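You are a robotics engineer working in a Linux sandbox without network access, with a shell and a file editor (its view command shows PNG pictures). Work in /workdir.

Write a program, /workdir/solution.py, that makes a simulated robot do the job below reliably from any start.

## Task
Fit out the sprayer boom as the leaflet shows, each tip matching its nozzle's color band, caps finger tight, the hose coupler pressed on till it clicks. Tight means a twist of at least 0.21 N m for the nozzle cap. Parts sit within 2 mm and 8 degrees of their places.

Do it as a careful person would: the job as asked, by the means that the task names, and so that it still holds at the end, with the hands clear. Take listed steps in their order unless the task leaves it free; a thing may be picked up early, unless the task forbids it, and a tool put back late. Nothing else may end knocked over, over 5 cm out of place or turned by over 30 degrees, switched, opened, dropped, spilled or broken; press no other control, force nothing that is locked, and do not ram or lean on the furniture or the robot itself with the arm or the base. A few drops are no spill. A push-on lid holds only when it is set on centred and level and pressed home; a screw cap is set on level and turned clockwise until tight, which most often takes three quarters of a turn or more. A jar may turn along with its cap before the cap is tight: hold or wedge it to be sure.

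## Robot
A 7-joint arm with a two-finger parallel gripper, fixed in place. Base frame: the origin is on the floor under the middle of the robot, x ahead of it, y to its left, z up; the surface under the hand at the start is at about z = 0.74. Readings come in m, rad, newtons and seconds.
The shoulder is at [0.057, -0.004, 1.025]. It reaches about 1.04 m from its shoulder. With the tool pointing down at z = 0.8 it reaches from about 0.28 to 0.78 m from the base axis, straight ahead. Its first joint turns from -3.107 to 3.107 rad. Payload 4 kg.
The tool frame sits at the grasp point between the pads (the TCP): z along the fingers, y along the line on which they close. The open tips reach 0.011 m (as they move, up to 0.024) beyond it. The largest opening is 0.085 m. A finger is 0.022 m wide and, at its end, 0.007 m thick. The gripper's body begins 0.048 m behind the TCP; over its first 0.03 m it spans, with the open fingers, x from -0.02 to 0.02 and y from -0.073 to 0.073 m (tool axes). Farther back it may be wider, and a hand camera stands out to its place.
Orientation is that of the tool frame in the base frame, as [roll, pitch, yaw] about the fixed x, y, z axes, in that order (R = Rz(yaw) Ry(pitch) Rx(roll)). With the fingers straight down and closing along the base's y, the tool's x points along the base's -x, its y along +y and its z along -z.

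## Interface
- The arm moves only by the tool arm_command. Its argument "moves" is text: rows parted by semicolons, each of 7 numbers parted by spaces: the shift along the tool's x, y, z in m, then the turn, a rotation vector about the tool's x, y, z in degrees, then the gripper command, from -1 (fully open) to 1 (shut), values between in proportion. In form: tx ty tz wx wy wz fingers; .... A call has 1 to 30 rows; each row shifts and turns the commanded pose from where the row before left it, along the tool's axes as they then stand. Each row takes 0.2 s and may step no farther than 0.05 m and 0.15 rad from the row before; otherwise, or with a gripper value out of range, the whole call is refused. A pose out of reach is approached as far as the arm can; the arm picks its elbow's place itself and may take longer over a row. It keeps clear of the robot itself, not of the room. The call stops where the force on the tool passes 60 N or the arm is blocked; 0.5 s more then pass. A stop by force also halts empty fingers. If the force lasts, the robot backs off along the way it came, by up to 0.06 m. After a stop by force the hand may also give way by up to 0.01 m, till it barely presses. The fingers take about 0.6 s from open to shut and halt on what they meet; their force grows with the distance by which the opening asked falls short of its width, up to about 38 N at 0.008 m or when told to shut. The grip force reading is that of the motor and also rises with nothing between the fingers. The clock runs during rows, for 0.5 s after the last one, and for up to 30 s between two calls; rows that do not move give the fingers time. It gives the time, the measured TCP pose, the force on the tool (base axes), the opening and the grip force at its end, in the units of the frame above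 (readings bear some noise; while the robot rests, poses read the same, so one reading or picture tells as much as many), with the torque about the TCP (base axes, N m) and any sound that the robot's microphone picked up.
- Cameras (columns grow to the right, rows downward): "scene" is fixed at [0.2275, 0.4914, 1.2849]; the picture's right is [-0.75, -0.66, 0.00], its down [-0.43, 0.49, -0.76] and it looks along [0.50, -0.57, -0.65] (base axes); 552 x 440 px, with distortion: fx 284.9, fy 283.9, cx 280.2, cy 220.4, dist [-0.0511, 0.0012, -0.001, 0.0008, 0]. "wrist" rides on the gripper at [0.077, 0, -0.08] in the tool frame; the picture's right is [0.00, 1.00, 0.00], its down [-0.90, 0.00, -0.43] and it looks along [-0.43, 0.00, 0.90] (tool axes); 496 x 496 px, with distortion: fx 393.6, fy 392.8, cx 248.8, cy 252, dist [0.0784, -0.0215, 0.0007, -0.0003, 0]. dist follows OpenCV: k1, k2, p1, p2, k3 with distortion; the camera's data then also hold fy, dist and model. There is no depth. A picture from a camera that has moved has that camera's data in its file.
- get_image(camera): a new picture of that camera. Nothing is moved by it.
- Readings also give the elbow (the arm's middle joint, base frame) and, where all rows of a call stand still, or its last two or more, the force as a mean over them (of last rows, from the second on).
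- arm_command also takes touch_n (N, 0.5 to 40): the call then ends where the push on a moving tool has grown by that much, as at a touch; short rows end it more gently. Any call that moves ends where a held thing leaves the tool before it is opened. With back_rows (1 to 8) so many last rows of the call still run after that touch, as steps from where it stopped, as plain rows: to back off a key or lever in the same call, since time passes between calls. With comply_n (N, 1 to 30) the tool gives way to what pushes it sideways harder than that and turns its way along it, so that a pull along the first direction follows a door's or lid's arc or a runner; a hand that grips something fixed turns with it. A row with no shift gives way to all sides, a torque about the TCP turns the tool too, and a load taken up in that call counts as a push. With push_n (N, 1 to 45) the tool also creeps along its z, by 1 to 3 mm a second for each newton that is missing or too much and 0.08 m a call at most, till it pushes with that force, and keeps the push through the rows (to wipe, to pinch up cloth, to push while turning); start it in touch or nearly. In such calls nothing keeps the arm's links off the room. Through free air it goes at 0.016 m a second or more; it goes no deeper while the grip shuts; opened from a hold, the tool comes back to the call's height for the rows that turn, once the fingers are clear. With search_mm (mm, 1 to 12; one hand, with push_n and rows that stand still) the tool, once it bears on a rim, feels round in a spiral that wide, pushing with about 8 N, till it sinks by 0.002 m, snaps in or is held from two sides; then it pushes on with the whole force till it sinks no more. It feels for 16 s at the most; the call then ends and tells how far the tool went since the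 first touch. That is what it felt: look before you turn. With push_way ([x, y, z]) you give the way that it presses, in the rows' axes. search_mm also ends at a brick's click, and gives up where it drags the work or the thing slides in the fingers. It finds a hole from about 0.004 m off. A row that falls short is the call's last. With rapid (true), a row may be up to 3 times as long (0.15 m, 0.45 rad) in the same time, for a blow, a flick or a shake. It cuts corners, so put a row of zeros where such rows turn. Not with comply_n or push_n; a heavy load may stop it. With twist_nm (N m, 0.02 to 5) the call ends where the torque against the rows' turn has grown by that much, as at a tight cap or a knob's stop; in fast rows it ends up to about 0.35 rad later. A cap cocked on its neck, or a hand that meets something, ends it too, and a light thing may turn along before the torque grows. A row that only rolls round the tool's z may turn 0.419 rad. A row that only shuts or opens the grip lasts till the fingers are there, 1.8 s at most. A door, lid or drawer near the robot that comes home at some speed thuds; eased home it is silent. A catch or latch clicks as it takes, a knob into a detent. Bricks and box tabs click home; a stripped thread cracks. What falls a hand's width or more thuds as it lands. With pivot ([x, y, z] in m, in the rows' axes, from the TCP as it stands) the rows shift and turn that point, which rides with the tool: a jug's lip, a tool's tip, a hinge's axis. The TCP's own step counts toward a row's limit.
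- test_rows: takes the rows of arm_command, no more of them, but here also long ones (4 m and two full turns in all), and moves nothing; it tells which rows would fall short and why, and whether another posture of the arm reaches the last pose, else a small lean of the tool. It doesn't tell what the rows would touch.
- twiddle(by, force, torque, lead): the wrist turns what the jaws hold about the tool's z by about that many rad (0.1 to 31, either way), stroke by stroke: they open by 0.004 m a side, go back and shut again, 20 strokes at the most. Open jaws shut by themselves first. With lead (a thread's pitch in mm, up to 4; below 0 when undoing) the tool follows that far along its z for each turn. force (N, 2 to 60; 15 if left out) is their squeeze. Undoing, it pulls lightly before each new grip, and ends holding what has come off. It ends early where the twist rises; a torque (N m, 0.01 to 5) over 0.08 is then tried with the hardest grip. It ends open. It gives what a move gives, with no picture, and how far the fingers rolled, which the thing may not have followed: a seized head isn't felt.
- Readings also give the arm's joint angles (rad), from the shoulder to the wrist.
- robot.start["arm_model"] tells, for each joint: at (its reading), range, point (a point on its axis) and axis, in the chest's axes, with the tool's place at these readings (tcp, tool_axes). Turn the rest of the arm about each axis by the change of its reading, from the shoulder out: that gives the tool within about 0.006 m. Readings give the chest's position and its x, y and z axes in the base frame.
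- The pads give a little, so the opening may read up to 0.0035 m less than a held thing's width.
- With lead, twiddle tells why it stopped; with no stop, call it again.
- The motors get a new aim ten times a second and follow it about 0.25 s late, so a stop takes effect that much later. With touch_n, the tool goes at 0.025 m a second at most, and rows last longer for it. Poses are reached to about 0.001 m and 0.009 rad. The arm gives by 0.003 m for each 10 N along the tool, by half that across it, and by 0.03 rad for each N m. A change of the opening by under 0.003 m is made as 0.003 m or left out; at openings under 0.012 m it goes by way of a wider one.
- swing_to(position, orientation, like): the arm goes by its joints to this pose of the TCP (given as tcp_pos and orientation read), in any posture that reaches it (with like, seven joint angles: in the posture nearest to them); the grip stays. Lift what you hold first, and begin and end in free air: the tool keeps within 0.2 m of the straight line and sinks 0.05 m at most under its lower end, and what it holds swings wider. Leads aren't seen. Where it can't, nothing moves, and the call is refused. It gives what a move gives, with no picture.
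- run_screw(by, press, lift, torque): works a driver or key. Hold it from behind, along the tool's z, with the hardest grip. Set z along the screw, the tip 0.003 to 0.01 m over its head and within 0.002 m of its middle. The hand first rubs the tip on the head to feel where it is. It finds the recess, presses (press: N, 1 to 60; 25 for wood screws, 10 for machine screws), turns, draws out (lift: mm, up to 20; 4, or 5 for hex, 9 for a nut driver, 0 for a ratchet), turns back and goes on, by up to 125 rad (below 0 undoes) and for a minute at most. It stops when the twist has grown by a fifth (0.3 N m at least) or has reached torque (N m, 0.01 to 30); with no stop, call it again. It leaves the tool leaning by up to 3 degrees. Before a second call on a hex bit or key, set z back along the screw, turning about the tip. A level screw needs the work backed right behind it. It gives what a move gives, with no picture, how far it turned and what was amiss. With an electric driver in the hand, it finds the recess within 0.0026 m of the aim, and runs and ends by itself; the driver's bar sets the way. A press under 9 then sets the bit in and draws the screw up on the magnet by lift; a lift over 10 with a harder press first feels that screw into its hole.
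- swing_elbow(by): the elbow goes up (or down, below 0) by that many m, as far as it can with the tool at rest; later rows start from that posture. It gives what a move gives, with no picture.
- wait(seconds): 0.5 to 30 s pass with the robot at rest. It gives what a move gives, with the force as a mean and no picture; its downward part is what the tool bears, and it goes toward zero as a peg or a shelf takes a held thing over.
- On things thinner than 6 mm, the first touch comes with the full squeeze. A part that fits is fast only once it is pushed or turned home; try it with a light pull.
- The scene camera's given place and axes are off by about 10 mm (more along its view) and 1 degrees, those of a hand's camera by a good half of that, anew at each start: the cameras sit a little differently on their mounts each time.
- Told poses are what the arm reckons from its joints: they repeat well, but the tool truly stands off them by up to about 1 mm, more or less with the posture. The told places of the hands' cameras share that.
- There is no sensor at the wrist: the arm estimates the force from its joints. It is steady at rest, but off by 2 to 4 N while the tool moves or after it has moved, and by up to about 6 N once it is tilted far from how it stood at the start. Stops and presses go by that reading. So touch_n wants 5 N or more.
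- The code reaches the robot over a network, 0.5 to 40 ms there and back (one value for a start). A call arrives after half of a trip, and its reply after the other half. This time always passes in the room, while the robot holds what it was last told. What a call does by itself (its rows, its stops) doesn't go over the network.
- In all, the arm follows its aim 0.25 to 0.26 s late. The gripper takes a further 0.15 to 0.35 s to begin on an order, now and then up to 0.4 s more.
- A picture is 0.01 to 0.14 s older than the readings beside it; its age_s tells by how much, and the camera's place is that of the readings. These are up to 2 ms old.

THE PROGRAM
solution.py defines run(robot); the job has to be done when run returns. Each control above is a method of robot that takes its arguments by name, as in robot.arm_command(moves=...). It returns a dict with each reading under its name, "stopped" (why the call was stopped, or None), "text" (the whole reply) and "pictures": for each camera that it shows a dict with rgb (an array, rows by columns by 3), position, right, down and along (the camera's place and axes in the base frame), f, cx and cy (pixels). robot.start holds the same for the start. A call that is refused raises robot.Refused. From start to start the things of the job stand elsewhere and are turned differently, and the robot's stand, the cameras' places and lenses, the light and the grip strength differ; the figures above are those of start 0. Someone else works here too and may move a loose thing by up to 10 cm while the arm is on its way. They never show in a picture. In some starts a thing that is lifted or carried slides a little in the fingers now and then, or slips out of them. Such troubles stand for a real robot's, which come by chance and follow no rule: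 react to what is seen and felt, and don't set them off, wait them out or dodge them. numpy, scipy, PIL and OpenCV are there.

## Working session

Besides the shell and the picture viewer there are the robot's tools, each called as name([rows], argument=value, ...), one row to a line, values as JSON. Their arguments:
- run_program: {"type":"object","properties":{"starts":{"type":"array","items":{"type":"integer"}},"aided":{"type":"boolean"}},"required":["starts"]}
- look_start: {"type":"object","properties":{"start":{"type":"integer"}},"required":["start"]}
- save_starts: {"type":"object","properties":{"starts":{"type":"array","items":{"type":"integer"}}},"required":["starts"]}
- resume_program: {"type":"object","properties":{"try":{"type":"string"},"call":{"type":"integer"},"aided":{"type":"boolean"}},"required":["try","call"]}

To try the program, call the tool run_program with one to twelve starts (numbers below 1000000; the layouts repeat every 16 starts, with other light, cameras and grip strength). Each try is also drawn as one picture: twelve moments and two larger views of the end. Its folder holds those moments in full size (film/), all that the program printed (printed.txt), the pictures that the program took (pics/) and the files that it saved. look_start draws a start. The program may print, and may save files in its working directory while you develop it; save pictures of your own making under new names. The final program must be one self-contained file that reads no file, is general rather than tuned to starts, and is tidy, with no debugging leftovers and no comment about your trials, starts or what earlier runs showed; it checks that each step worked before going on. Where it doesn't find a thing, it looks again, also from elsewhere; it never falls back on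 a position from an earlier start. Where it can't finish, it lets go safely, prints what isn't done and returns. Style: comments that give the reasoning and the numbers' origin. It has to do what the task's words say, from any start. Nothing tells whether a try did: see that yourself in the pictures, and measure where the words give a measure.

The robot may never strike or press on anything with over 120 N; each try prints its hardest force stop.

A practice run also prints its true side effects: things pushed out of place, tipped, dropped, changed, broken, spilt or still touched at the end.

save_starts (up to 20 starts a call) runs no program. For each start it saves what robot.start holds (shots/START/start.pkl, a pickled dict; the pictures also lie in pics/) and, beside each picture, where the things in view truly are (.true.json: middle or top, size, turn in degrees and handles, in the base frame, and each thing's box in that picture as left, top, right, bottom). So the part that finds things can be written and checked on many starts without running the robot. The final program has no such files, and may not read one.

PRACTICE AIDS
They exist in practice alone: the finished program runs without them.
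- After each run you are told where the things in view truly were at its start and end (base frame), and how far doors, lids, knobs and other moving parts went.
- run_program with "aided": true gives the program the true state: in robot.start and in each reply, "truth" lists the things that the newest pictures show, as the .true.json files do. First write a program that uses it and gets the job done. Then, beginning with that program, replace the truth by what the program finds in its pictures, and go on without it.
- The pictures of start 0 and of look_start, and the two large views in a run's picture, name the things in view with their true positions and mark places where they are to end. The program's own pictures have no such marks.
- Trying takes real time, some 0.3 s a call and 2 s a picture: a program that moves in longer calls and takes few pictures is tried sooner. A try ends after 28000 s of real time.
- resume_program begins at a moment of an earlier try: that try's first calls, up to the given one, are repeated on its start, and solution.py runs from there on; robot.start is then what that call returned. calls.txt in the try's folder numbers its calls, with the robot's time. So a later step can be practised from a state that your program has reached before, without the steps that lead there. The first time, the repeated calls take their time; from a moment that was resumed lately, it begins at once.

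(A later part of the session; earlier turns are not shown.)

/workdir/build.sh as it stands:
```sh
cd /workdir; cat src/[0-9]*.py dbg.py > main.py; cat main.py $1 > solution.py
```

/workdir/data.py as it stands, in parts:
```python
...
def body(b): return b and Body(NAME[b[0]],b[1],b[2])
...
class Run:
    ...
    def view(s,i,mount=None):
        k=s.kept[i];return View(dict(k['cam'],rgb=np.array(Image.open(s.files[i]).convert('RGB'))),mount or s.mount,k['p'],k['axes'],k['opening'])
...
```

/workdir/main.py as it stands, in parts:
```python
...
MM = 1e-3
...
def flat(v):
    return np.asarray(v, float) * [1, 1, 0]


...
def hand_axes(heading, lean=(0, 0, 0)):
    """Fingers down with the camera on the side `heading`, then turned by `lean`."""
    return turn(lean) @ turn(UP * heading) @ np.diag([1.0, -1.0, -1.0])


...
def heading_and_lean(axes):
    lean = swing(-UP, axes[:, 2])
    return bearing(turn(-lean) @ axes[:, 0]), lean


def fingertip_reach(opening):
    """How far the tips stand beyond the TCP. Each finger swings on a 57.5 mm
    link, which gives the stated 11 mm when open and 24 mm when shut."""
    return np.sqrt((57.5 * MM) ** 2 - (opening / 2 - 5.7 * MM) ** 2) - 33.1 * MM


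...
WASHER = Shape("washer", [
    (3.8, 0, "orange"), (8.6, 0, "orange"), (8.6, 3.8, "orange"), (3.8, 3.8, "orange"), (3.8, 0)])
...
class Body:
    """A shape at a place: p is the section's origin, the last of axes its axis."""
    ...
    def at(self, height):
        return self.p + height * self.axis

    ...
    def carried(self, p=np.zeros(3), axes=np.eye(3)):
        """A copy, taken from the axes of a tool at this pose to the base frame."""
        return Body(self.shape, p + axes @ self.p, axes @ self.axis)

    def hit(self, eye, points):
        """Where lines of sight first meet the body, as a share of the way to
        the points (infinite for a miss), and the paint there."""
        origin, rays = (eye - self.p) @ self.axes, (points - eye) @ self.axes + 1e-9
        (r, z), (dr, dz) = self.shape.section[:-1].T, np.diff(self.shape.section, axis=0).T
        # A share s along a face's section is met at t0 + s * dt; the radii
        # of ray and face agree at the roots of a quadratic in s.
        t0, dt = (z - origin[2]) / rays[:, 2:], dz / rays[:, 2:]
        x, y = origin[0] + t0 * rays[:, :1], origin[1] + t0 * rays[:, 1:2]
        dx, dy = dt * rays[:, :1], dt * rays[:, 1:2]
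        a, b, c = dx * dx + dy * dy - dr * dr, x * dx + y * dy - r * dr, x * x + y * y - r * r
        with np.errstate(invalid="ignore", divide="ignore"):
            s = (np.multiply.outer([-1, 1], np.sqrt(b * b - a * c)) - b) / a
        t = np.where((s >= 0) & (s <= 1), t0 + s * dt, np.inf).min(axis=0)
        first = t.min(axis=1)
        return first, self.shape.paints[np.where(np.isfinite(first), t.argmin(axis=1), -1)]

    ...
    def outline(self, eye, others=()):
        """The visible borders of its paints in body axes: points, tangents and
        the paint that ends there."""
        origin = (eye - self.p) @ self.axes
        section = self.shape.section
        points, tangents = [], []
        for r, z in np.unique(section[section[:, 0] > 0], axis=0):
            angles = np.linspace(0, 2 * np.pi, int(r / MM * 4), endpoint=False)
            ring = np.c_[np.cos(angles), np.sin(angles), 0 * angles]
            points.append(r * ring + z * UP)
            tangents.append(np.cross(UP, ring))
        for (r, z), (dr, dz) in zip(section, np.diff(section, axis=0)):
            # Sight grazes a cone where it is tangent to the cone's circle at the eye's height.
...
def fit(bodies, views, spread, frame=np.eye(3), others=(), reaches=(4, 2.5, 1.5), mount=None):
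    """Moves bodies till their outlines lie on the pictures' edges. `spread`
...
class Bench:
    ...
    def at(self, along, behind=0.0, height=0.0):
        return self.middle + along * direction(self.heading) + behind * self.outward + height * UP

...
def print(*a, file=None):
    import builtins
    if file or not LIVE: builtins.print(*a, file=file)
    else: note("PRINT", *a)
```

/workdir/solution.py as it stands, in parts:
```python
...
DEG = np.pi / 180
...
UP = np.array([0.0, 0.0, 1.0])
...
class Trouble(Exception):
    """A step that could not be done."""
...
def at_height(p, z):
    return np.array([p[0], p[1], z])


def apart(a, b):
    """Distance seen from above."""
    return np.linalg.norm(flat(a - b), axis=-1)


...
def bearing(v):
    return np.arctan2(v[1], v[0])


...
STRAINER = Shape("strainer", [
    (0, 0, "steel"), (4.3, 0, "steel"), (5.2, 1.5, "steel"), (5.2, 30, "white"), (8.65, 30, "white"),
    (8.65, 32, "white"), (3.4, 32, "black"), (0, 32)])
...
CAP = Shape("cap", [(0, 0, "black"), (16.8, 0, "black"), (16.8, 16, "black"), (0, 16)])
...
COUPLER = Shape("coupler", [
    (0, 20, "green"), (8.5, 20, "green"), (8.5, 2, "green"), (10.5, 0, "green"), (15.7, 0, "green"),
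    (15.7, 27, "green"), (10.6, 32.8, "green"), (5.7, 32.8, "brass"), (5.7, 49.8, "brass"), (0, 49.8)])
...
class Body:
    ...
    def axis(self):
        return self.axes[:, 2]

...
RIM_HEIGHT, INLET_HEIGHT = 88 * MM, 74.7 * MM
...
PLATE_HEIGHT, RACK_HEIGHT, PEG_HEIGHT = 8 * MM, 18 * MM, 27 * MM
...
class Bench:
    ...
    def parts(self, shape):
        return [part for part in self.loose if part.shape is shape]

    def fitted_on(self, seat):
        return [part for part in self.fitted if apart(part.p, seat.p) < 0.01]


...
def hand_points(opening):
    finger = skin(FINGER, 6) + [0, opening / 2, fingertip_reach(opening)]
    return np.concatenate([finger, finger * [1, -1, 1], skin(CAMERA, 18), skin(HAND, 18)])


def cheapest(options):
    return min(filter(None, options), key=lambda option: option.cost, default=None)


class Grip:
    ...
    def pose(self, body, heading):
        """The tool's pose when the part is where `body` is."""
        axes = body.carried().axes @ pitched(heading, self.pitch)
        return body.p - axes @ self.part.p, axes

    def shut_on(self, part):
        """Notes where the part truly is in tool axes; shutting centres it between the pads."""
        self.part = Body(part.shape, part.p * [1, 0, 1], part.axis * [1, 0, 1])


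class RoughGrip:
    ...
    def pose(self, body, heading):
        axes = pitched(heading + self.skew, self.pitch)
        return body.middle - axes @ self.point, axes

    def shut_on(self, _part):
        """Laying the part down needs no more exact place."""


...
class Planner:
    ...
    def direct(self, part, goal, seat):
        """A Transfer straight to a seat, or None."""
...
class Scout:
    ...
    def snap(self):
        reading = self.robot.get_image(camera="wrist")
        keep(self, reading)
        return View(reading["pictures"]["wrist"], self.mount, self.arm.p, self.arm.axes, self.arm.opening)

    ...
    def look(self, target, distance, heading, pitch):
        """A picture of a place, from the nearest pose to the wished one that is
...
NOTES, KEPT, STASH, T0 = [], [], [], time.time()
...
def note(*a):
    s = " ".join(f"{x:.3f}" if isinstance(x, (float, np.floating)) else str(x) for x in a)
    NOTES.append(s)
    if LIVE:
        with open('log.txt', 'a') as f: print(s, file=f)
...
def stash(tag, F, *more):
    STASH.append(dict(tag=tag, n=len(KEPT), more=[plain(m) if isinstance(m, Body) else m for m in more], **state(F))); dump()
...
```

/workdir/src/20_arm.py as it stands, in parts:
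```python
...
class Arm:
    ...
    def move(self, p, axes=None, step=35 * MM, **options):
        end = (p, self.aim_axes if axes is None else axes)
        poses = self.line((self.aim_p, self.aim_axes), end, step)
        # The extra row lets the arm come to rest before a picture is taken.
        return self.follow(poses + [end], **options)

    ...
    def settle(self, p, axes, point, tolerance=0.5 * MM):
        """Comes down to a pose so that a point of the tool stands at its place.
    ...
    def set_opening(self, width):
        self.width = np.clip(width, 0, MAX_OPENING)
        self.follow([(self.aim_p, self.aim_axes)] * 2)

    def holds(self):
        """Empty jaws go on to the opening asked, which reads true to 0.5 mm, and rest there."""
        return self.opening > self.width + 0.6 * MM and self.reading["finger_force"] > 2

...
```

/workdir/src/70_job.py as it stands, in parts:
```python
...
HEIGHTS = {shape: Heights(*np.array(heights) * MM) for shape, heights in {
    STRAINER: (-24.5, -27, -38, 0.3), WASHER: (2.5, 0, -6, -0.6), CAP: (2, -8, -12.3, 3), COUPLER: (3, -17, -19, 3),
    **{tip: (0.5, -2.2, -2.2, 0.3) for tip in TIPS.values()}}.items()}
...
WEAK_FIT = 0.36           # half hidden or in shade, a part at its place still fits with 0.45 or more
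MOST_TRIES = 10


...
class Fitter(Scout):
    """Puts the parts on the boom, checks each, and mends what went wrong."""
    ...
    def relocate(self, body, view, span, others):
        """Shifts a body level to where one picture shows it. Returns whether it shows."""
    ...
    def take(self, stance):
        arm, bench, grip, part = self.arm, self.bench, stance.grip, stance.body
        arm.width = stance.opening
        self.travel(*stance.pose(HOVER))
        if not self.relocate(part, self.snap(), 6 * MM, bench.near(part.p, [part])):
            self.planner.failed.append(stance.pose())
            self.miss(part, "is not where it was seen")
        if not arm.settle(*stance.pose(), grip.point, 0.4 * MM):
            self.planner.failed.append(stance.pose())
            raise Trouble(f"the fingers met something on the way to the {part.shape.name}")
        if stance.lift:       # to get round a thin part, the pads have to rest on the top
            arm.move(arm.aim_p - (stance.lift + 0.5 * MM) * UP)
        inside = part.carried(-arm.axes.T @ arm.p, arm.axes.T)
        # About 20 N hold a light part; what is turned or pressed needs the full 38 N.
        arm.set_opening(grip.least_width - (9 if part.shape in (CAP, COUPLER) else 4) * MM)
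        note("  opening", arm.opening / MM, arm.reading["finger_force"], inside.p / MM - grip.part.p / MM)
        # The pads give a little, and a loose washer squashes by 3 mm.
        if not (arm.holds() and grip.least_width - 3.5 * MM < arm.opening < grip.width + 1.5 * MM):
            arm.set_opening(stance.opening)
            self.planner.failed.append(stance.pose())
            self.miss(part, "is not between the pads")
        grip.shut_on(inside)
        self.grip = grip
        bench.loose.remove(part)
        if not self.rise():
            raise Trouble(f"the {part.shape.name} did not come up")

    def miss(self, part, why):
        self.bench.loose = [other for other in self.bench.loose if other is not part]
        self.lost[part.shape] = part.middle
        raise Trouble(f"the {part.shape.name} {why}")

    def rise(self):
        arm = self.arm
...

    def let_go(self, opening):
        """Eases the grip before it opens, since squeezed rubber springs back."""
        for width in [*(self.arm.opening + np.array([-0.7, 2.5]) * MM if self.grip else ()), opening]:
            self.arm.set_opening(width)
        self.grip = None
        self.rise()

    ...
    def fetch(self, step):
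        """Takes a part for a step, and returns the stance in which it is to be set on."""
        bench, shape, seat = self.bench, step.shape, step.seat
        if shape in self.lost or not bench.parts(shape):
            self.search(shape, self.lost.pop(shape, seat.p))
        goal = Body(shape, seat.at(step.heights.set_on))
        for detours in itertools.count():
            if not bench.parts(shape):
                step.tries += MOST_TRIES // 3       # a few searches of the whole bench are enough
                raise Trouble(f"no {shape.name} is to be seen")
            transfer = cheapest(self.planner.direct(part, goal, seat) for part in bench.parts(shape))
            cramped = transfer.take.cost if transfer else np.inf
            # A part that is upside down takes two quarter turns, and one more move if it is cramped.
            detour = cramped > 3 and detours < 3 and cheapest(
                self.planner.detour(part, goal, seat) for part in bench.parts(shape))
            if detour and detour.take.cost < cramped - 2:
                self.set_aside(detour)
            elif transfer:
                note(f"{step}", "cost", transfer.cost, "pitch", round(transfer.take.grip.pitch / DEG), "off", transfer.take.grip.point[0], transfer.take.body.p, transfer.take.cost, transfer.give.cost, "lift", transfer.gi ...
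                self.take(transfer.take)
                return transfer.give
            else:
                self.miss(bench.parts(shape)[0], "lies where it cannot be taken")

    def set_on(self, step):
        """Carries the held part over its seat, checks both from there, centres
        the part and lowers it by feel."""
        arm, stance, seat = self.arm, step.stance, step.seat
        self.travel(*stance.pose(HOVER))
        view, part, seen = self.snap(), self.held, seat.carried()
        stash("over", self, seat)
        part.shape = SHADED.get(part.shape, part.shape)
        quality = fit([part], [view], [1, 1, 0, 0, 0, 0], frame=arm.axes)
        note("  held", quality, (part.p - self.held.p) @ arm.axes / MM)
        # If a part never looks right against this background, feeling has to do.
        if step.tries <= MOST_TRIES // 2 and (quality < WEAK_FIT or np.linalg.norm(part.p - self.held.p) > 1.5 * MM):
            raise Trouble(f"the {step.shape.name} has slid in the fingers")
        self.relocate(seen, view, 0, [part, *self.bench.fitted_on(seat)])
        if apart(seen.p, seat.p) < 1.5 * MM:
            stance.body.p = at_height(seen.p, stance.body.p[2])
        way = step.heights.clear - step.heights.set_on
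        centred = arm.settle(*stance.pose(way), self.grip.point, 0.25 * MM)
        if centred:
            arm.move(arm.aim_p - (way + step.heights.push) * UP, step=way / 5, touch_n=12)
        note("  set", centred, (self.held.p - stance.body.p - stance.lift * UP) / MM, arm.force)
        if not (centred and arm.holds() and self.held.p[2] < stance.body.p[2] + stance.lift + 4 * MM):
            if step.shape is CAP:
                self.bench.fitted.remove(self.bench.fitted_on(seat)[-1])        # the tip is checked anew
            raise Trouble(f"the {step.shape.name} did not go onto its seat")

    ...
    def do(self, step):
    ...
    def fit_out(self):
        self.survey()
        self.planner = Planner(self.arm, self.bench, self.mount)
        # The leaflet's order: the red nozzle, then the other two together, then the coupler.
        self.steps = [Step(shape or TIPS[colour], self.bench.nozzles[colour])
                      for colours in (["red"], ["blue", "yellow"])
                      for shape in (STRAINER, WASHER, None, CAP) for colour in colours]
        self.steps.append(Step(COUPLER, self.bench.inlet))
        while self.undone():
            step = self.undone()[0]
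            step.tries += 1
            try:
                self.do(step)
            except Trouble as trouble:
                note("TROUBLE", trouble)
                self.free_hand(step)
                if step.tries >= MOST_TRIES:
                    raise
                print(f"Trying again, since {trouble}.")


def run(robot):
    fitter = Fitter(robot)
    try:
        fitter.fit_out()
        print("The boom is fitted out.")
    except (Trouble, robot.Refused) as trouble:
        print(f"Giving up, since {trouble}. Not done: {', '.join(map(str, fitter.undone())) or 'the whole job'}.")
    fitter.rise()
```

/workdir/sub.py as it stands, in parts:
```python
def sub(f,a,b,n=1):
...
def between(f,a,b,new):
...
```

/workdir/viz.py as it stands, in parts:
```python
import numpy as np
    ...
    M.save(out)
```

View /workdir/v/c.png

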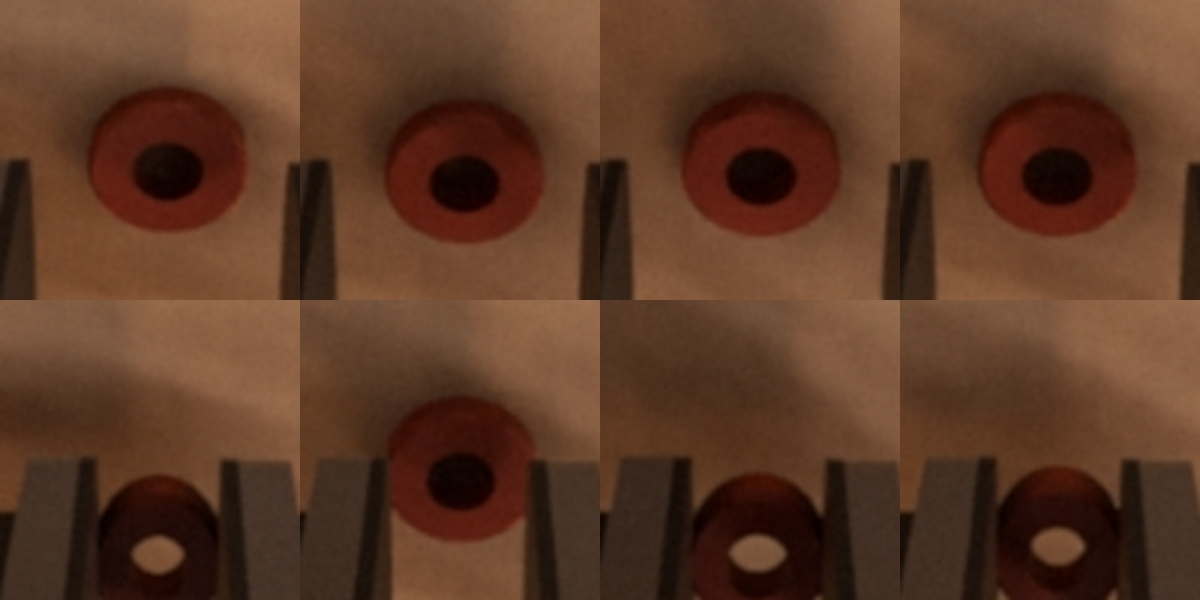

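```bash
cd /workdir && cp -r src src_old3 && grep -n "peg\|PEG" src/*.py | cut -c1-170; grep -n "def floor" -A12 src/50_bench.py; cat sub.py; cat dbg.py; sed -n 75,200p src/65_scout.py
```

```text
src/50_bench.py:9:PLATE_HEIGHT, RACK_HEIGHT, PEG_HEIGHT = 8 * MM, 18 * MM, 27 * MM
src/50_bench.py:10:PEGS = np.array([-0.10, -0.06, -0.02])      # along the rack; its three holes mirror them
src/50_bench.py:136:        """Places the rack by a washer on its peg and the three dark holes."""
src/50_bench.py:137:        pegged = [part.p for part in self.loose if part.shape is WASHER and part.p[2] > self.table + RACK_HEIGHT + 4 * MM]
src/50_bench.py:139:        for heading, peg in itertools.product(np.arange(0, 360, 1.5) * DEG, PEGS if pegged else ()):
src/50_bench.py:141:            centre = at_height(pegged[0] - peg * way, self.table + RACK_HEIGHT)
src/50_bench.py:142:            if all(apart(centre + np.outer(PEGS, way), p).min() < 3 * MM for p in pegged):
src/50_bench.py:143:                points = centre - np.outer(PEGS, way) + np.outer([0, -11 * MM, 11 * MM], across)[:, None]
src/50_bench.py:173:        return floors | ({self.table + PEG_HEIGHT} if shape is WASHER else set())
src/50_bench.py:193:            blocks += [block(self.rack[0] + peg * direction(self.rack[1]), self.table + 32 * MM, radius=6 * MM) for peg in PEGS
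src/50_bench.py:194:                       if all(apart(self.rack[0] + peg * direction(self.rack[1]), part.p) > 5 * MM for part in without)]
165:    def floor(self, p, below=np.inf):
166-        """Height of the top at p: table, plate or rack."""
167-        blocks = np.array(self.floors())
168-        return max([self.table, *blocks[(self.beside(p[None], blocks)[0] < 0) & (blocks[:, 6] < below), 6]])
169-
170-    def supports(self, shape, p):
171-        """The heights on which a part at about p may rest; the rack is light and may have shifted."""
172-        floors = {self.floor(p + 7 * MM * direction(k * np.pi / 2)) for k in range(4)}
173-        return floors | ({self.table + PEG_HEIGHT} if shape is WASHER else set())
174-
175:    def floors(self):
176-        plate = [block(self.middle, self.table + PLATE_HEIGHT, PLATE_HALF, self.heading)]
177-        return plate + ([block(self.rack[0], self.table + RACK_HEIGHT, RACK_HALF, self.rack[1])] if self.rack else [])
178-
179-    def blocks(self, without=()):
180-        """All obstacles; the sizes are those measured in pictures."""
181-        blocks = self.floors() + [block(self.middle, self.table + top * MM, (0.232, half * MM), self.heading)
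182-                                  for half, top in ((11, 36), (9.5, 38.5), (7.5, 41.5))]        # the round pipe
183-        for side in (-1, 1):
184-            blocks += [block(self.at(side * 0.142), self.table + 51 * MM, (0.015, 0.021), self.heading),    # clamp
185-                       block(self.at(side * 0.224), self.table + 43 * MM, (0.009, 0.013), self.heading),    # end plug
186-                       block(self.at(side * 0.228), self.table + 12 * MM, (0.004, 0.029), self.heading)]    # bolts
187-        for seat in [*self.nozzles.values(), self.inlet] if self.inlet else []:
def sub(f,a,b,n=1):
    f='/workdir/src/'+[x for x in __import__('os').listdir('/workdir/src') if x.startswith(f)][0]
    s=open(f).read();assert s.count(a)>=1,(f,a);open(f,'w').write(s.replace(a,b) if n==0 else s.replace(a,b,n))
def between(f,a,b,new):
    f='/workdir/src/'+[x for x in __import__('os').listdir('/workdir/src') if x.startswith(f)][0]
    s=open(f).read();i=s.index(a);j=s.index(b,i) if b else len(s);open(f,'w').write(s[:i]+new+s[j:])


import os, pickle, time
np.set_printoptions(suppress=True, precision=4, linewidth=220)
NOTES, KEPT, STASH, T0 = [], [], [], time.time()
LIVE = not os.path.exists('src')
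def note(*a):
    s = " ".join(f"{x:.3f}" if isinstance(x, (float, np.floating)) else str(x) for x in a)
    NOTES.append(s)
    if LIVE:
        with open('log.txt', 'a') as f: print(s, file=f)
def plain(b): return b and (b.shape.name, b.p.copy(), b.axis.copy())
def state(F):
    B = F.bench
    return dict(mount=(F.mount.place, F.mount.axes, F.mount.gains), held=F.grip and plain(F.grip.part), wall=time.time() - T0, cpu=time.process_time(), t=F.arm.reading['t'],
                bench=B and dict(middle=B.middle, outward=B.outward, nozzles={k: plain(v) for k, v in B.nozzles.items()}, inlet=plain(B.inlet), leaflet=B.leaflet, rack=B.rack,
                                 loose=[plain(b) for b in B.loose], fitted=[plain(b) for b in B.fitted]))
def dump():
    if LIVE: pickle.dump((KEPT, STASH), open('kept.pkl', 'wb'))
def keep(F, r):
    import inspect
    KEPT.append(dict(cam={k: v for k, v in r['pictures']['wrist'].items() if k != 'rgb'}, p=F.arm.p, axes=F.arm.axes, opening=F.arm.opening, truth=r.get('truth'), keys=list(r),
                     q=F.arm.reading['joint angles'], who=[f.function for f in inspect.stack(0)[2:6]], **state(F)))
    dump()
def stash(tag, F, *more):
    STASH.append(dict(tag=tag, n=len(KEPT), more=[plain(m) if isinstance(m, Body) else m for m in more], **state(F))); dump()
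def print(*a, file=None):
    import builtins
    if file or not LIVE: builtins.print(*a, file=file)
    else: note("PRINT", *a)
    def face_boom(self):
        """Finds the boom's plate in the scene picture and swings the arm toward it."""
        arm = self.arm
        arm.move(at_height(arm.p, 1.1))
        for aside in (0, 0.7, -0.7, 0):       # the arm itself may hide the plate
            picture = self.robot.get_image(camera="scene")["pictures"]["scene"]
            view = View(picture, Mount.told(picture))
            score, middle, heading = spot_plate([view], arm.shoulder, 0.95, 5 * MM, np.arange(0, 180, 3) * DEG)
            azimuth = arm.azimuth(middle) if score > GREEN_PLATE else aside
            arm.elbow_up(at_height(arm.shoulder + 0.4 * direction(azimuth), 1.08), azimuth)
            if score > GREEN_PLATE:
                return middle, heading
        raise Trouble("the boom is not to be seen")

    def place_bench(self, views, span):
        """Corrects the plate's place by up to `span`, and finds the leaflet behind it."""
        headings = self.bench.heading + np.arange(-8, 8.1, 0.5) * DEG
        _, middle, heading = spot_plate(views, self.bench.middle, span, 2.5 * MM, headings)
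        self.bench = Bench(middle, heading, self.arm.shoulder)
        self.bench.find_leaflet(views)

    def overview(self, veer):
        """Pictures along the boom and along the table before it."""
        for _ in range(2):
            bench, ahead = self.bench, bearing(self.bench.outward) + veer
            far = self.tour([(bench.at(along, 0.03), ahead) for along in np.linspace(-0.35, 0.35, 6)], 0.32, -25 * DEG)
            near = self.tour([(bench.at(along, -0.17), ahead - 2 * along) for along in np.linspace(0.36, -0.36, 7)],
                             0.3, 0)
            if not near:
                raise Trouble("the bench is out of reach")
            # Most of what the pictures show above the fingers is wood.
            self.mount.gains = WOOD / np.median([view.rgb[:300:4, ::4] for view in far + near], axis=(0, 1, 2))
            # The scene camera sees a far plate at a flat angle, which makes 0.1 m of its 1 or 2 degrees.
            self.place_bench(far + near, 0.2)
            if apart(self.bench.middle, bench.middle) < 0.06:
                break
        return far, near

    def measure_boom(self, veer):
        """Looks over the bench, then closely at the boom, with the hand turned
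        by `veer`. Returns the pictures if they showed the boom and the pads,
        by which the hand's camera is corrected."""
        self.bench = Bench(*self.face_boom(), self.arm.shoulder)
        far, near = self.overview(veer)
        ahead = bearing(self.bench.outward) + veer
        rounds = ((-110, (-0.9, 0, 0.9)), (0, (0.75, -0.75)), (110, (-0.9, 0, 0.9)))
        close = self.tour([(self.bench.at(along * NOZZLE_SPACING, 0, RIM_HEIGHT - 0.02), ahead + side * DEG)
                           for side, alongs in rounds for along in alongs], 0.2, 10 * DEG, opening=50 * MM)
        pad_views = near[::2] + close[::3]
        seek_pads(self.mount, pad_views)
        pads = fit([], pad_views, [0] * 6, reaches=(5, 3, 2, 1.5), mount=self.mount)
        note("pads", pads)
        self.place_bench(far + near, 0.03)
        stash("plate", self)
        if pads < GOOD_FIT or not self.bench.find_boom(close):
            return []
        self.bench.find_leaflet(far + near)
        return far + near + close

    def survey(self):
        """Finds the boom, the leaflet, the rack and the parts."""
        told = self.mount
        for veer in (0, 20, -20):
            self.mount = Mount(told.place, told.axes)
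            views = self.measure_boom(veer * DEG)
            if views:
                for shape, count in STOCK.items():
                    self.bench.find(shape, count, views, self.bench.grid(), [90, 0] if shape is COUPLER else [90])
                stash("survey", self)
                return
        raise Trouble("the nozzles are not to be seen")

    def search(self, shape, place):
        """Looks for one more part of a shape: round a place (a part is moved by
        up to 0.1 m), farther round it (a part may roll), then all over the bench."""
        bench = self.bench
        place = at_height(place, bench.table)
        azimuth, ahead = self.arm.azimuth(place), bearing(bench.outward)
        ring = [(place + 0.14 * direction(azimuth + k * 60 * DEG), azimuth) for k in range(6)]
        rows = [(bench.at(side * along, behind), ahead + side * 50 * DEG)
                for side, behind in ((1, 0.05), (-1, -0.12), (1, -0.26)) for along in np.linspace(-0.45, 0.45, 7)]
        pitch = next(self.pitches)
        views = self.look_round(place, 0.27, pitch)
        for sights, span in (([], 0.16), (ring, 0.3), (rows, None)):
            views += self.tour(sights, 0.27, pitch)
            grid = table_grid(place, (span, span), 3 * MM, bench.table) if span else bench.grid()
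            if self.spot(shape, views, grid, leaning=bool(sights)):
                # Close pictures tell a part from a look-alike, and show where it has come to rest.
                middle = bench.loose.pop().middle
                close = self.look_round(middle, 0.2, 0)
                if self.spot(shape, close, table_grid(middle, (0.05, 0.05), 3 * MM, bench.table), leaning=True):
                    stash("found", self, bench.loose[-1])
                    return
                views += close

    def spot(self, shape, views, grid, leaning):
        """Finds one more part as it rests on a flat top, or else `leaning` on something."""
        bench, count = self.bench, len(self.bench.parts(shape)) + 1
        return (bench.find(shape, count, views, grid, [90, -90, LYING_SLOPE[shape]])
                or leaning and bench.find(shape, count, views, grid, range(-70, 71, 20), most_spots=3))
```

```bash
cd /workdir && cp src_pin/20_arm.py src_pin/70_job.py src/ && python - <<'EOF'
from sub import *
sub('35','''        origin, rays = (eye - self.p) @ self.axes, (points - eye) @ self.axes + 1e-9
''','''        origin, rays = self.local(eye - self.p), self.local(points - eye) + 1e-9
''')
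sub('35','''        origin = (eye - self.p) @ self.axes
''','''        origin = self.local(eye - self.p)
''')
sub('35','''    def hit(self, eye, points):''','''    def squash(self, way, share):
        """Makes the body narrower along a unit vector."""
        self.axes = self.axes - (1 - share) * np.outer(way, way @ self.axes)

    def local(self, vectors):
        return vectors @ np.linalg.inv(self.axes).T

    def hit(self, eye, points):''')
EOF
sh build.sh; cat > t33.py <<'EOF'
from data import *
from multiprocessing import Pool
V=[(0,0,0),(1,0,0),(1,.2,0),(1,.35,0),(1,.5,0),(1,.2,.3),(.8,.2,0)]
def one(n):
    r=Run(n);out=[]
    for s in r.stash:
        if s['tag']!='over' or s['held'][0]!='washer': continue
        i=s['n']-1;k=r.kept[i];v=r.view(i);sh=k['opening']/17.2e-3;row=[]
        for a,b,c in V:
            h=body(k['held']).carried(k['p'],k['axes']);p=h.p
            h.squash(k['axes'][:,1],sh**a);h.squash(k['axes'][:,0],sh**-b);h.squash(k['axes'][:,2],sh**-c)
            q=fit([h],[v],[1,1,0,0,0,0],frame=k['axes']);row.append([q,(h.p-p)@k['axes'][:,0]/MM])
        out.append(row)
    return out
if __name__=='__main__':
    R=np.array(sum(Pool(2).map(one,[d for d in sorted(os.listdir('runs')) if d[:3] in sys.argv[1:]]),[]))
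    for j,v in enumerate(V): print(v,len(R),'q',np.percentile(R[:,j,0],[0,10,50]),'dx',R[:,j,1].mean().round(2),R[:,j,1].std().round(2))
EOF
python t33.py 055
```

```text
(0, 0, 0) 26 q [0.31 0.48 0.63] dx -0.27 0.46
(1, 0, 0) 26 q [0.28 0.64 0.92] dx -0.21 0.49
(1, 0.2, 0) 26 q [0.26 0.54 0.77] dx -0.31 0.49
(1, 0.35, 0) 26 q [0.24 0.48 0.65] dx -0.31 0.51
(1, 0.5, 0) 26 q [0.22 0.47 0.57] dx -0.21 0.51
(1, 0.2, 0.3) 26 q [0.32 0.49 0.71] dx -0.29 0.51
(0.8, 0.2, 0) 26 q [0.25 0.49 0.71] dx -0.37 0.48
```

```bash
cd /workdir && cat > t34.py <<'EOF'
from data import *
from multiprocessing import Pool
def one(n):
    r=Run(n);out=[]
    for s in r.stash:
        if s['tag']=='over' and s['held'][0]=='washer':
            i=s['n']-1;k=r.kept[i];v=r.view(i);sh=k['opening']/17.2e-3
            h=body(k['held']).carried(k['p'],k['axes']);p=h.p;h.squash(k['axes'][:,1],sh)
            q=fit([h],[v],[1,1,0,0,0,0],frame=k['axes']);d=(h.p-p)@k['axes']/MM;z=(fingertip_reach(k['opening'])-k['held'][1][2])/MM
        if s['tag']!='release': continue
        i=s['n']-1;k0,k=r.kept[i],r.kept[i+1];seat=body(s['more'][0]);goal=body(s['more'][1])
        held=body(k0['held']).carried(k0['p'],k0['axes']);A=hand_axes(heading_and_lean(k['axes'])[0])
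        v=r.view(i+1);fit([seat],[v],[1,1,0,0,0,0]);w=Body(WASHER,seat.at(-6*MM));fit([w],[v],[1,1,0,0,0,0],others=[seat])
        out.append([q,d[0],z,(flat(held.p-goal.p)@A)[0]/MM,(flat(w.p-seat.p)@A)[0]/MM,(flat(seat.p-goal.p)@A)[0]/MM])
    return out
if __name__=='__main__':
    R=np.array(sum(Pool(2).map(one,[d for d in sorted(os.listdir('runs')) if d[:3] in sys.argv[1:]]),[]))
    print('q dx zmodel pose rest seat');print(R[R[:,1].argsort()]);print(np.corrcoef(R.T))
EOF
python t34.py 055
```

```text
q dx zmodel pose rest seat
[[ 0.43 -0.73  0.49 -0.03 -1.52 -0.04]
 [ 0.97 -0.73 -0.12  0.05 -0.24  0.28]
 [ 0.82 -0.71  0.11  0.04 -0.89 -0.02]
 [ 0.5  -0.59  0.14 -0.11 -0.29  0.09]
 [ 0.92 -0.58  0.02  0.09 -0.55  0.21]
 [ 0.78 -0.5   0.36 -0.03 -0.9  -0.04]
 [ 0.97 -0.4   0.55  0.03 -0.23 -0.14]
 [ 0.92 -0.35  0.38 -0.13 -0.93  0.31]
 [ 1.   -0.35  0.24 -0.06 -0.65  0.1 ]
 [ 1.   -0.31  0.21  0.09 -0.23 -0.06]
 [ 1.   -0.29  0.08 -0.    0.   -0.19]
 [ 0.82 -0.24  0.46  0.07 -0.29 -0.15]
 [ 0.84 -0.23  0.21 -0.04 -0.36 -0.13]
 [ 1.   -0.15 -0.02  0.04  0.89 -0.35]
 [ 0.97 -0.05  0.6   0.07 -0.06 -0.09]
 [ 0.9  -0.05 -0.03  0.11  0.45 -0.36]
 [ 0.82 -0.03  0.62  0.07 -0.12 -0.12]
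 [ 0.87  0.05  0.75  0.07 -0.16 -0.32]
 [ 1.    0.08  0.87 -0.09 -0.39 -0.03]
 [ 1.    0.11  0.7   0.08  0.04 -0.3 ]
 [ 0.89  0.22  0.95 -0.15 -0.41 -0.22]
 [ 0.95  0.25  0.61  0.14  0.3  -0.1 ]
 [ 0.92  0.26  0.9  -0.1  -0.3   0.19]
 [ 0.92  0.36  0.83  0.1   0.02 -0.07]
 [ 0.97  1.1   0.62 -0.06  0.21 -0.09]]
[[ 1.    0.41  0.06  0.23  0.53 -0.1 ]
 [ 0.41  1.    0.63 -0.03  0.54 -0.34]
 [ 0.06  0.63  1.   -0.21 -0.05 -0.16]
 [ 0.23 -0.03 -0.21  1.    0.42 -0.36]
 [ 0.53  0.54 -0.05  0.42  1.   -0.54]
 [-0.1  -0.34 -0.16 -0.36 -0.54  1.  ]]
```

```bash
cd /workdir && sed -i 's/^    print(.q dx.*/    R=R[R[:,0]>.6];y=R[:,4]+R[:,5]-R[:,3];X=np.c_[R[:,1:3],np.ones(len(R))];c=np.linalg.lstsq(X,y,rcond=None)[0];print(c,y.mean(),y.std(),(y-X@c).std(),R[:,5].mean(),R[:,5].std(),R[:,4].mean(),R[:,4].std())/' t34.py && python t34.py 055; python - <<'EOF'
import numpy as np
print(77/(80+24.3))
EOF
```

```text
[ 0.76 -0.67  0.07] -0.2994445287211865 0.32098949999674964 0.22655506377608145 -0.07317010178826402 0.18352679345140585 -0.20865310005941512 0.4256507420889786
0.738255033557047
```

```bash
cd /workdir && python - <<'EOF'
import glob,re,numpy as np
np.set_printoptions(precision=2,suppress=True)
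P=[]
for f in sorted(glob.glob('runs/05[25]*/log.txt')):
    pin=None
    for l in open(f):
        m=re.match(r'  pinpoint \d+ \d (\w+) nozzle \[(.*)\]',l)
        if m: pin=np.array(m[2].split(),float)
        m=re.match(r'  relocate \d+ (\w+) nozzle (\S+) \[(.*)\]',l)
        if m and pin is not None: P.append([*pin,*np.array(m[3].split(),float)[:2]]);pin=None
P=np.array(P);print(len(P),P.mean(0),P.std(0),np.percentile(np.hypot(P[:,0],P[:,1]),[50,90,100]),np.percentile(np.hypot(P[:,3],P[:,4]),[50,90,100]))
EOF
```

```text
62 [-0.03  0.   -0.29 -0.1   0.02] [0.14 0.15 0.4  0.2  0.17] [0.17 0.33 0.49] [0.22 0.42 0.71]
```

```bash
cd /workdir && cp src_old3/70_job.py src/ && python - <<'EOF'
from sub import *
sub('50','''        pegged = [part.p for part in self.loose if part.shape is WASHER and part.p[2] > self.table + RACK_HEIGHT + 4 * MM]
''','''        pegged = [part.p for part in self.loose if self.on_peg(part)]
''')
sub('50','''    def floors(self):''','''    def on_peg(self, part):
        return part.shape is WASHER and part.p[2] > self.table + RACK_HEIGHT + 4 * MM

    def floors(self):''')
sub('70','WASHER: (2.5, 0, -6, -0.6)','WASHER: (0.6, 0, -6, -0.6)')
between('70','''        inside = part.carried(''','''            arm.set_opening(stance.opening)
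            self.planner.failed''','''        inside = part.carried(-arm.axes.T @ arm.p, arm.axes.T)
        # About 20 N hold a light part; what is turned or pressed needs the full 38 N.
        # The pads give a little, and a washer that no peg backs squashes by 5 mm.
        soft = part.shape is WASHER and not bench.on_peg(part)
        arm.set_opening(grip.least_width - (9 if soft or part.shape in (CAP, COUPLER) else 4) * MM)
        note("  opening", arm.opening / MM, arm.reading["finger_force"], inside.p / MM - grip.part.p / MM)
        if not (arm.holds() and grip.least_width - (7 if soft else 3.5) * MM < arm.opening < grip.width + 1.5 * MM):
''')
sub('70','''        grip.shut_on(inside)
''','''        if soft and stance.lift:      # it lies level with the fingertips, wherever the top truly is
            up = arm.axes[2]
            inside.p += ((hand_points(grip.width) @ up).min() - inside.p @ up + part.p[2] - part.bottom) * up
        grip.shut_on(inside)
''')
between('70','''    def let_go(self, opening):''','''            self.arm.set_opening(width)''','''    def let_go(self, opening):
        """Eases the grip in the fingers' least steps before it opens, since squeezed rubber springs back."""
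        steps = np.arange(self.arm.width, self.grip.width, LEAST_STEP) + LEAST_STEP if self.grip else []
        for width in [*steps, opening]:
''')
sub('70','''MOST_TRIES = 10
''','''LEAST_STEP = 3.2 * MM     # the fingers may leave out a change of under 3 mm
MOST_TRIES = 10
''')
between('70','''            if not bench.parts(shape):
                step.tries''','''            if detour and detour.take.cost''','''            parts = [part for part in bench.parts(shape) if not bench.on_peg(part)] or bench.parts(shape)
            if not parts:
                step.tries += MOST_TRIES // 3       # a few searches of the whole bench are enough
                raise Trouble(f"no {shape.name} is to be seen")
            transfer = cheapest(self.planner.direct(part, goal, seat) for part in parts)
            # A washer comes off its peg a little askew and may then catch in the
            # bore, so it is laid flat on the table and taken from there.
            cramped = transfer.take.cost if transfer and not bench.on_peg(parts[0]) else np.inf
            # A part that is upside down takes two quarter turns, and one more move if it is cramped.
            detour = cramped > 3 and detours < 3 and cheapest(self.planner.detour(part, goal, seat) for part in parts)
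''')
sub('70','self.miss(bench.parts(shape)[0], "lies','self.miss(parts[0], "lies')
sub('70','"lift", transfer.give.lift / MM)','"lift", transfer.give.lift / MM, "slope", round(np.arcsin(min(1, transfer.give.body.axis[2])) / DEG))')
between('70','''        quality = fit([part], [view], [1, 1, 0, 0, 0, 0], frame=arm.axes)''','''        note("  set", centred''','''        soft = step.shape is WASHER
        if soft:
            part.squash(arm.axes[:, 1], arm.opening / (2 * WASHER.radius))
        quality = fit([part], [view], [1, 1, 0, 0, 0, 0], frame=arm.axes)
        slide = (part.p - self.held.p) @ arm.axes
        note("  held", quality, slide / MM)
        if quality < WEAK_FIT or np.linalg.norm(slide) > 1.5 * MM:
            # If a part never looks right against this background, feeling has to do.
            if step.tries <= MOST_TRIES // 2:
                raise Trouble(f"the {step.shape.name} has slid in the fingers")
        elif soft:            # its depth in the fingers is known, so one picture tells its place
            self.grip.part.p[0] += slide[0]
        self.relocate(seen, view, 0, [part, *self.bench.fitted_on(seat)])
        if apart(seen.p, seat.p) < 1.5 * MM:      # this picture and the survey are about equally good
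            stance.body.p = at_height((seen.p + seat.p) / 2, stance.body.p[2])
        way = step.heights.clear - step.heights.set_on
        # A washer has no taper to lead it in, and under 1 mm of play.
        centred = arm.settle(*stance.pose(way), self.grip.point, (0.1 if soft else 0.25) * MM)
        if centred and not soft:
            arm.move(arm.aim_p - (way + step.heights.push) * UP, step=way / 5, touch_n=12)
''')
sub('70','WASHER: (0.6, 0, -6, -0.6)','WASHER: (0.2, 0, -6, 0)')
sub('70','''                print(f"Trying again, since {trouble}.")
''','''                print(f"Trying again, since {trouble}.")

    def stand_back(self):
        """Takes the hand well clear of the work."""
        self.rise()
        with contextlib.suppress(Trouble):
            if self.planner:
                self.look(self.bench.at(0, 0, RIM_HEIGHT), 0.36, bearing(self.bench.outward), -35 * DEG)
''')
sub('70','    fitter.rise()','    fitter.stand_back()')
EOF
cat > exp_log.py <<'EOF'

_let_go = Fitter.let_go
def let_go(F, opening):
    g = F.grip
    if not (g and g.part.shape is WASHER and F.held.p[2] > F.bench.table + 0.07): return _let_go(F, opening)
    seat = min(F.bench.nozzles.values(), key=lambda n: apart(n.p, F.held.p))
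    def last(p):
        T = [t for t in KEPT[-1]["truth"] or [] if apart(np.array(t["centre"]), p) < 0.03]
        return [next((t for t in T if n in t["name"]), None) for n in ("washer", "strainer")]
    F.snap(); a = last(seat.p); stash("release", F, seat, F.held, np.zeros(3), "soft"); o = F.arm.opening
    _let_go(F, opening)
    F.snap(); b = last(seat.p); w = b[0]
    d = [int((y["yaw"] - x["yaw"] + 180) % 360 - 180) if x and y else None for x, y in zip(a, b)]
    note("NOZ", f"tilt{a[0] and a[0]['tilt']} z{a[0] and a[0]['centre'][2]} o{o / MM:.1f}", d, w and (np.round((w["centre"] - seat.p) / MM).astype(int).tolist(), w["tilt"]), b[1] and b[1]["centre"][2], len(KEPT) - 1)
Fitter.let_go = let_go
EOF
cat exp_log.py > exp_w10.py; cat >> exp_w10.py <<'EOF'
Fitter.undone = lambda F: [s for s in F.steps if s.part not in F.bench.fitted and s.shape in (STRAINER, WASHER)]
Fitter.stand_back = lambda F: F.rise()
EOF
sh build.sh exp_w10.py; python -m py_compile solution.py; sed -n '/def settle/,/return True/p' src/20_arm.py
```

```text
    def settle(self, p, axes, point, tolerance=0.5 * MM):
        """Comes down to a pose so that a point of the tool stands at its place.
        Friction in the joints swallows small corrections and scatters each
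        landing by 0.25 mm, so it lands anew, corrected by half the error, till
        one is near enough. Returns whether the way was free."""
        aim = p
        for count in range(25):
            lift = 0 if count else 4 * MM
            way = [(aim + height * UP, axes) for height in (4 * MM, 4 * MM, (4 * MM + lift) / 2, lift, lift)]
            if not self.follow(self.line((self.aim_p, self.aim_axes), way[0], 5 * MM) + way[1:], touch_n=TOUCH):
                return False
            error = p + lift * UP + axes @ point - self.p - self.axes @ point
            if count and np.linalg.norm(error / [tolerance, tolerance, 0.55 * MM]) < 1 + count / 12:
                break
            aim = aim + error * (0.5 if count else 1)
        note("   settle", count, error / MM)
        return True
```

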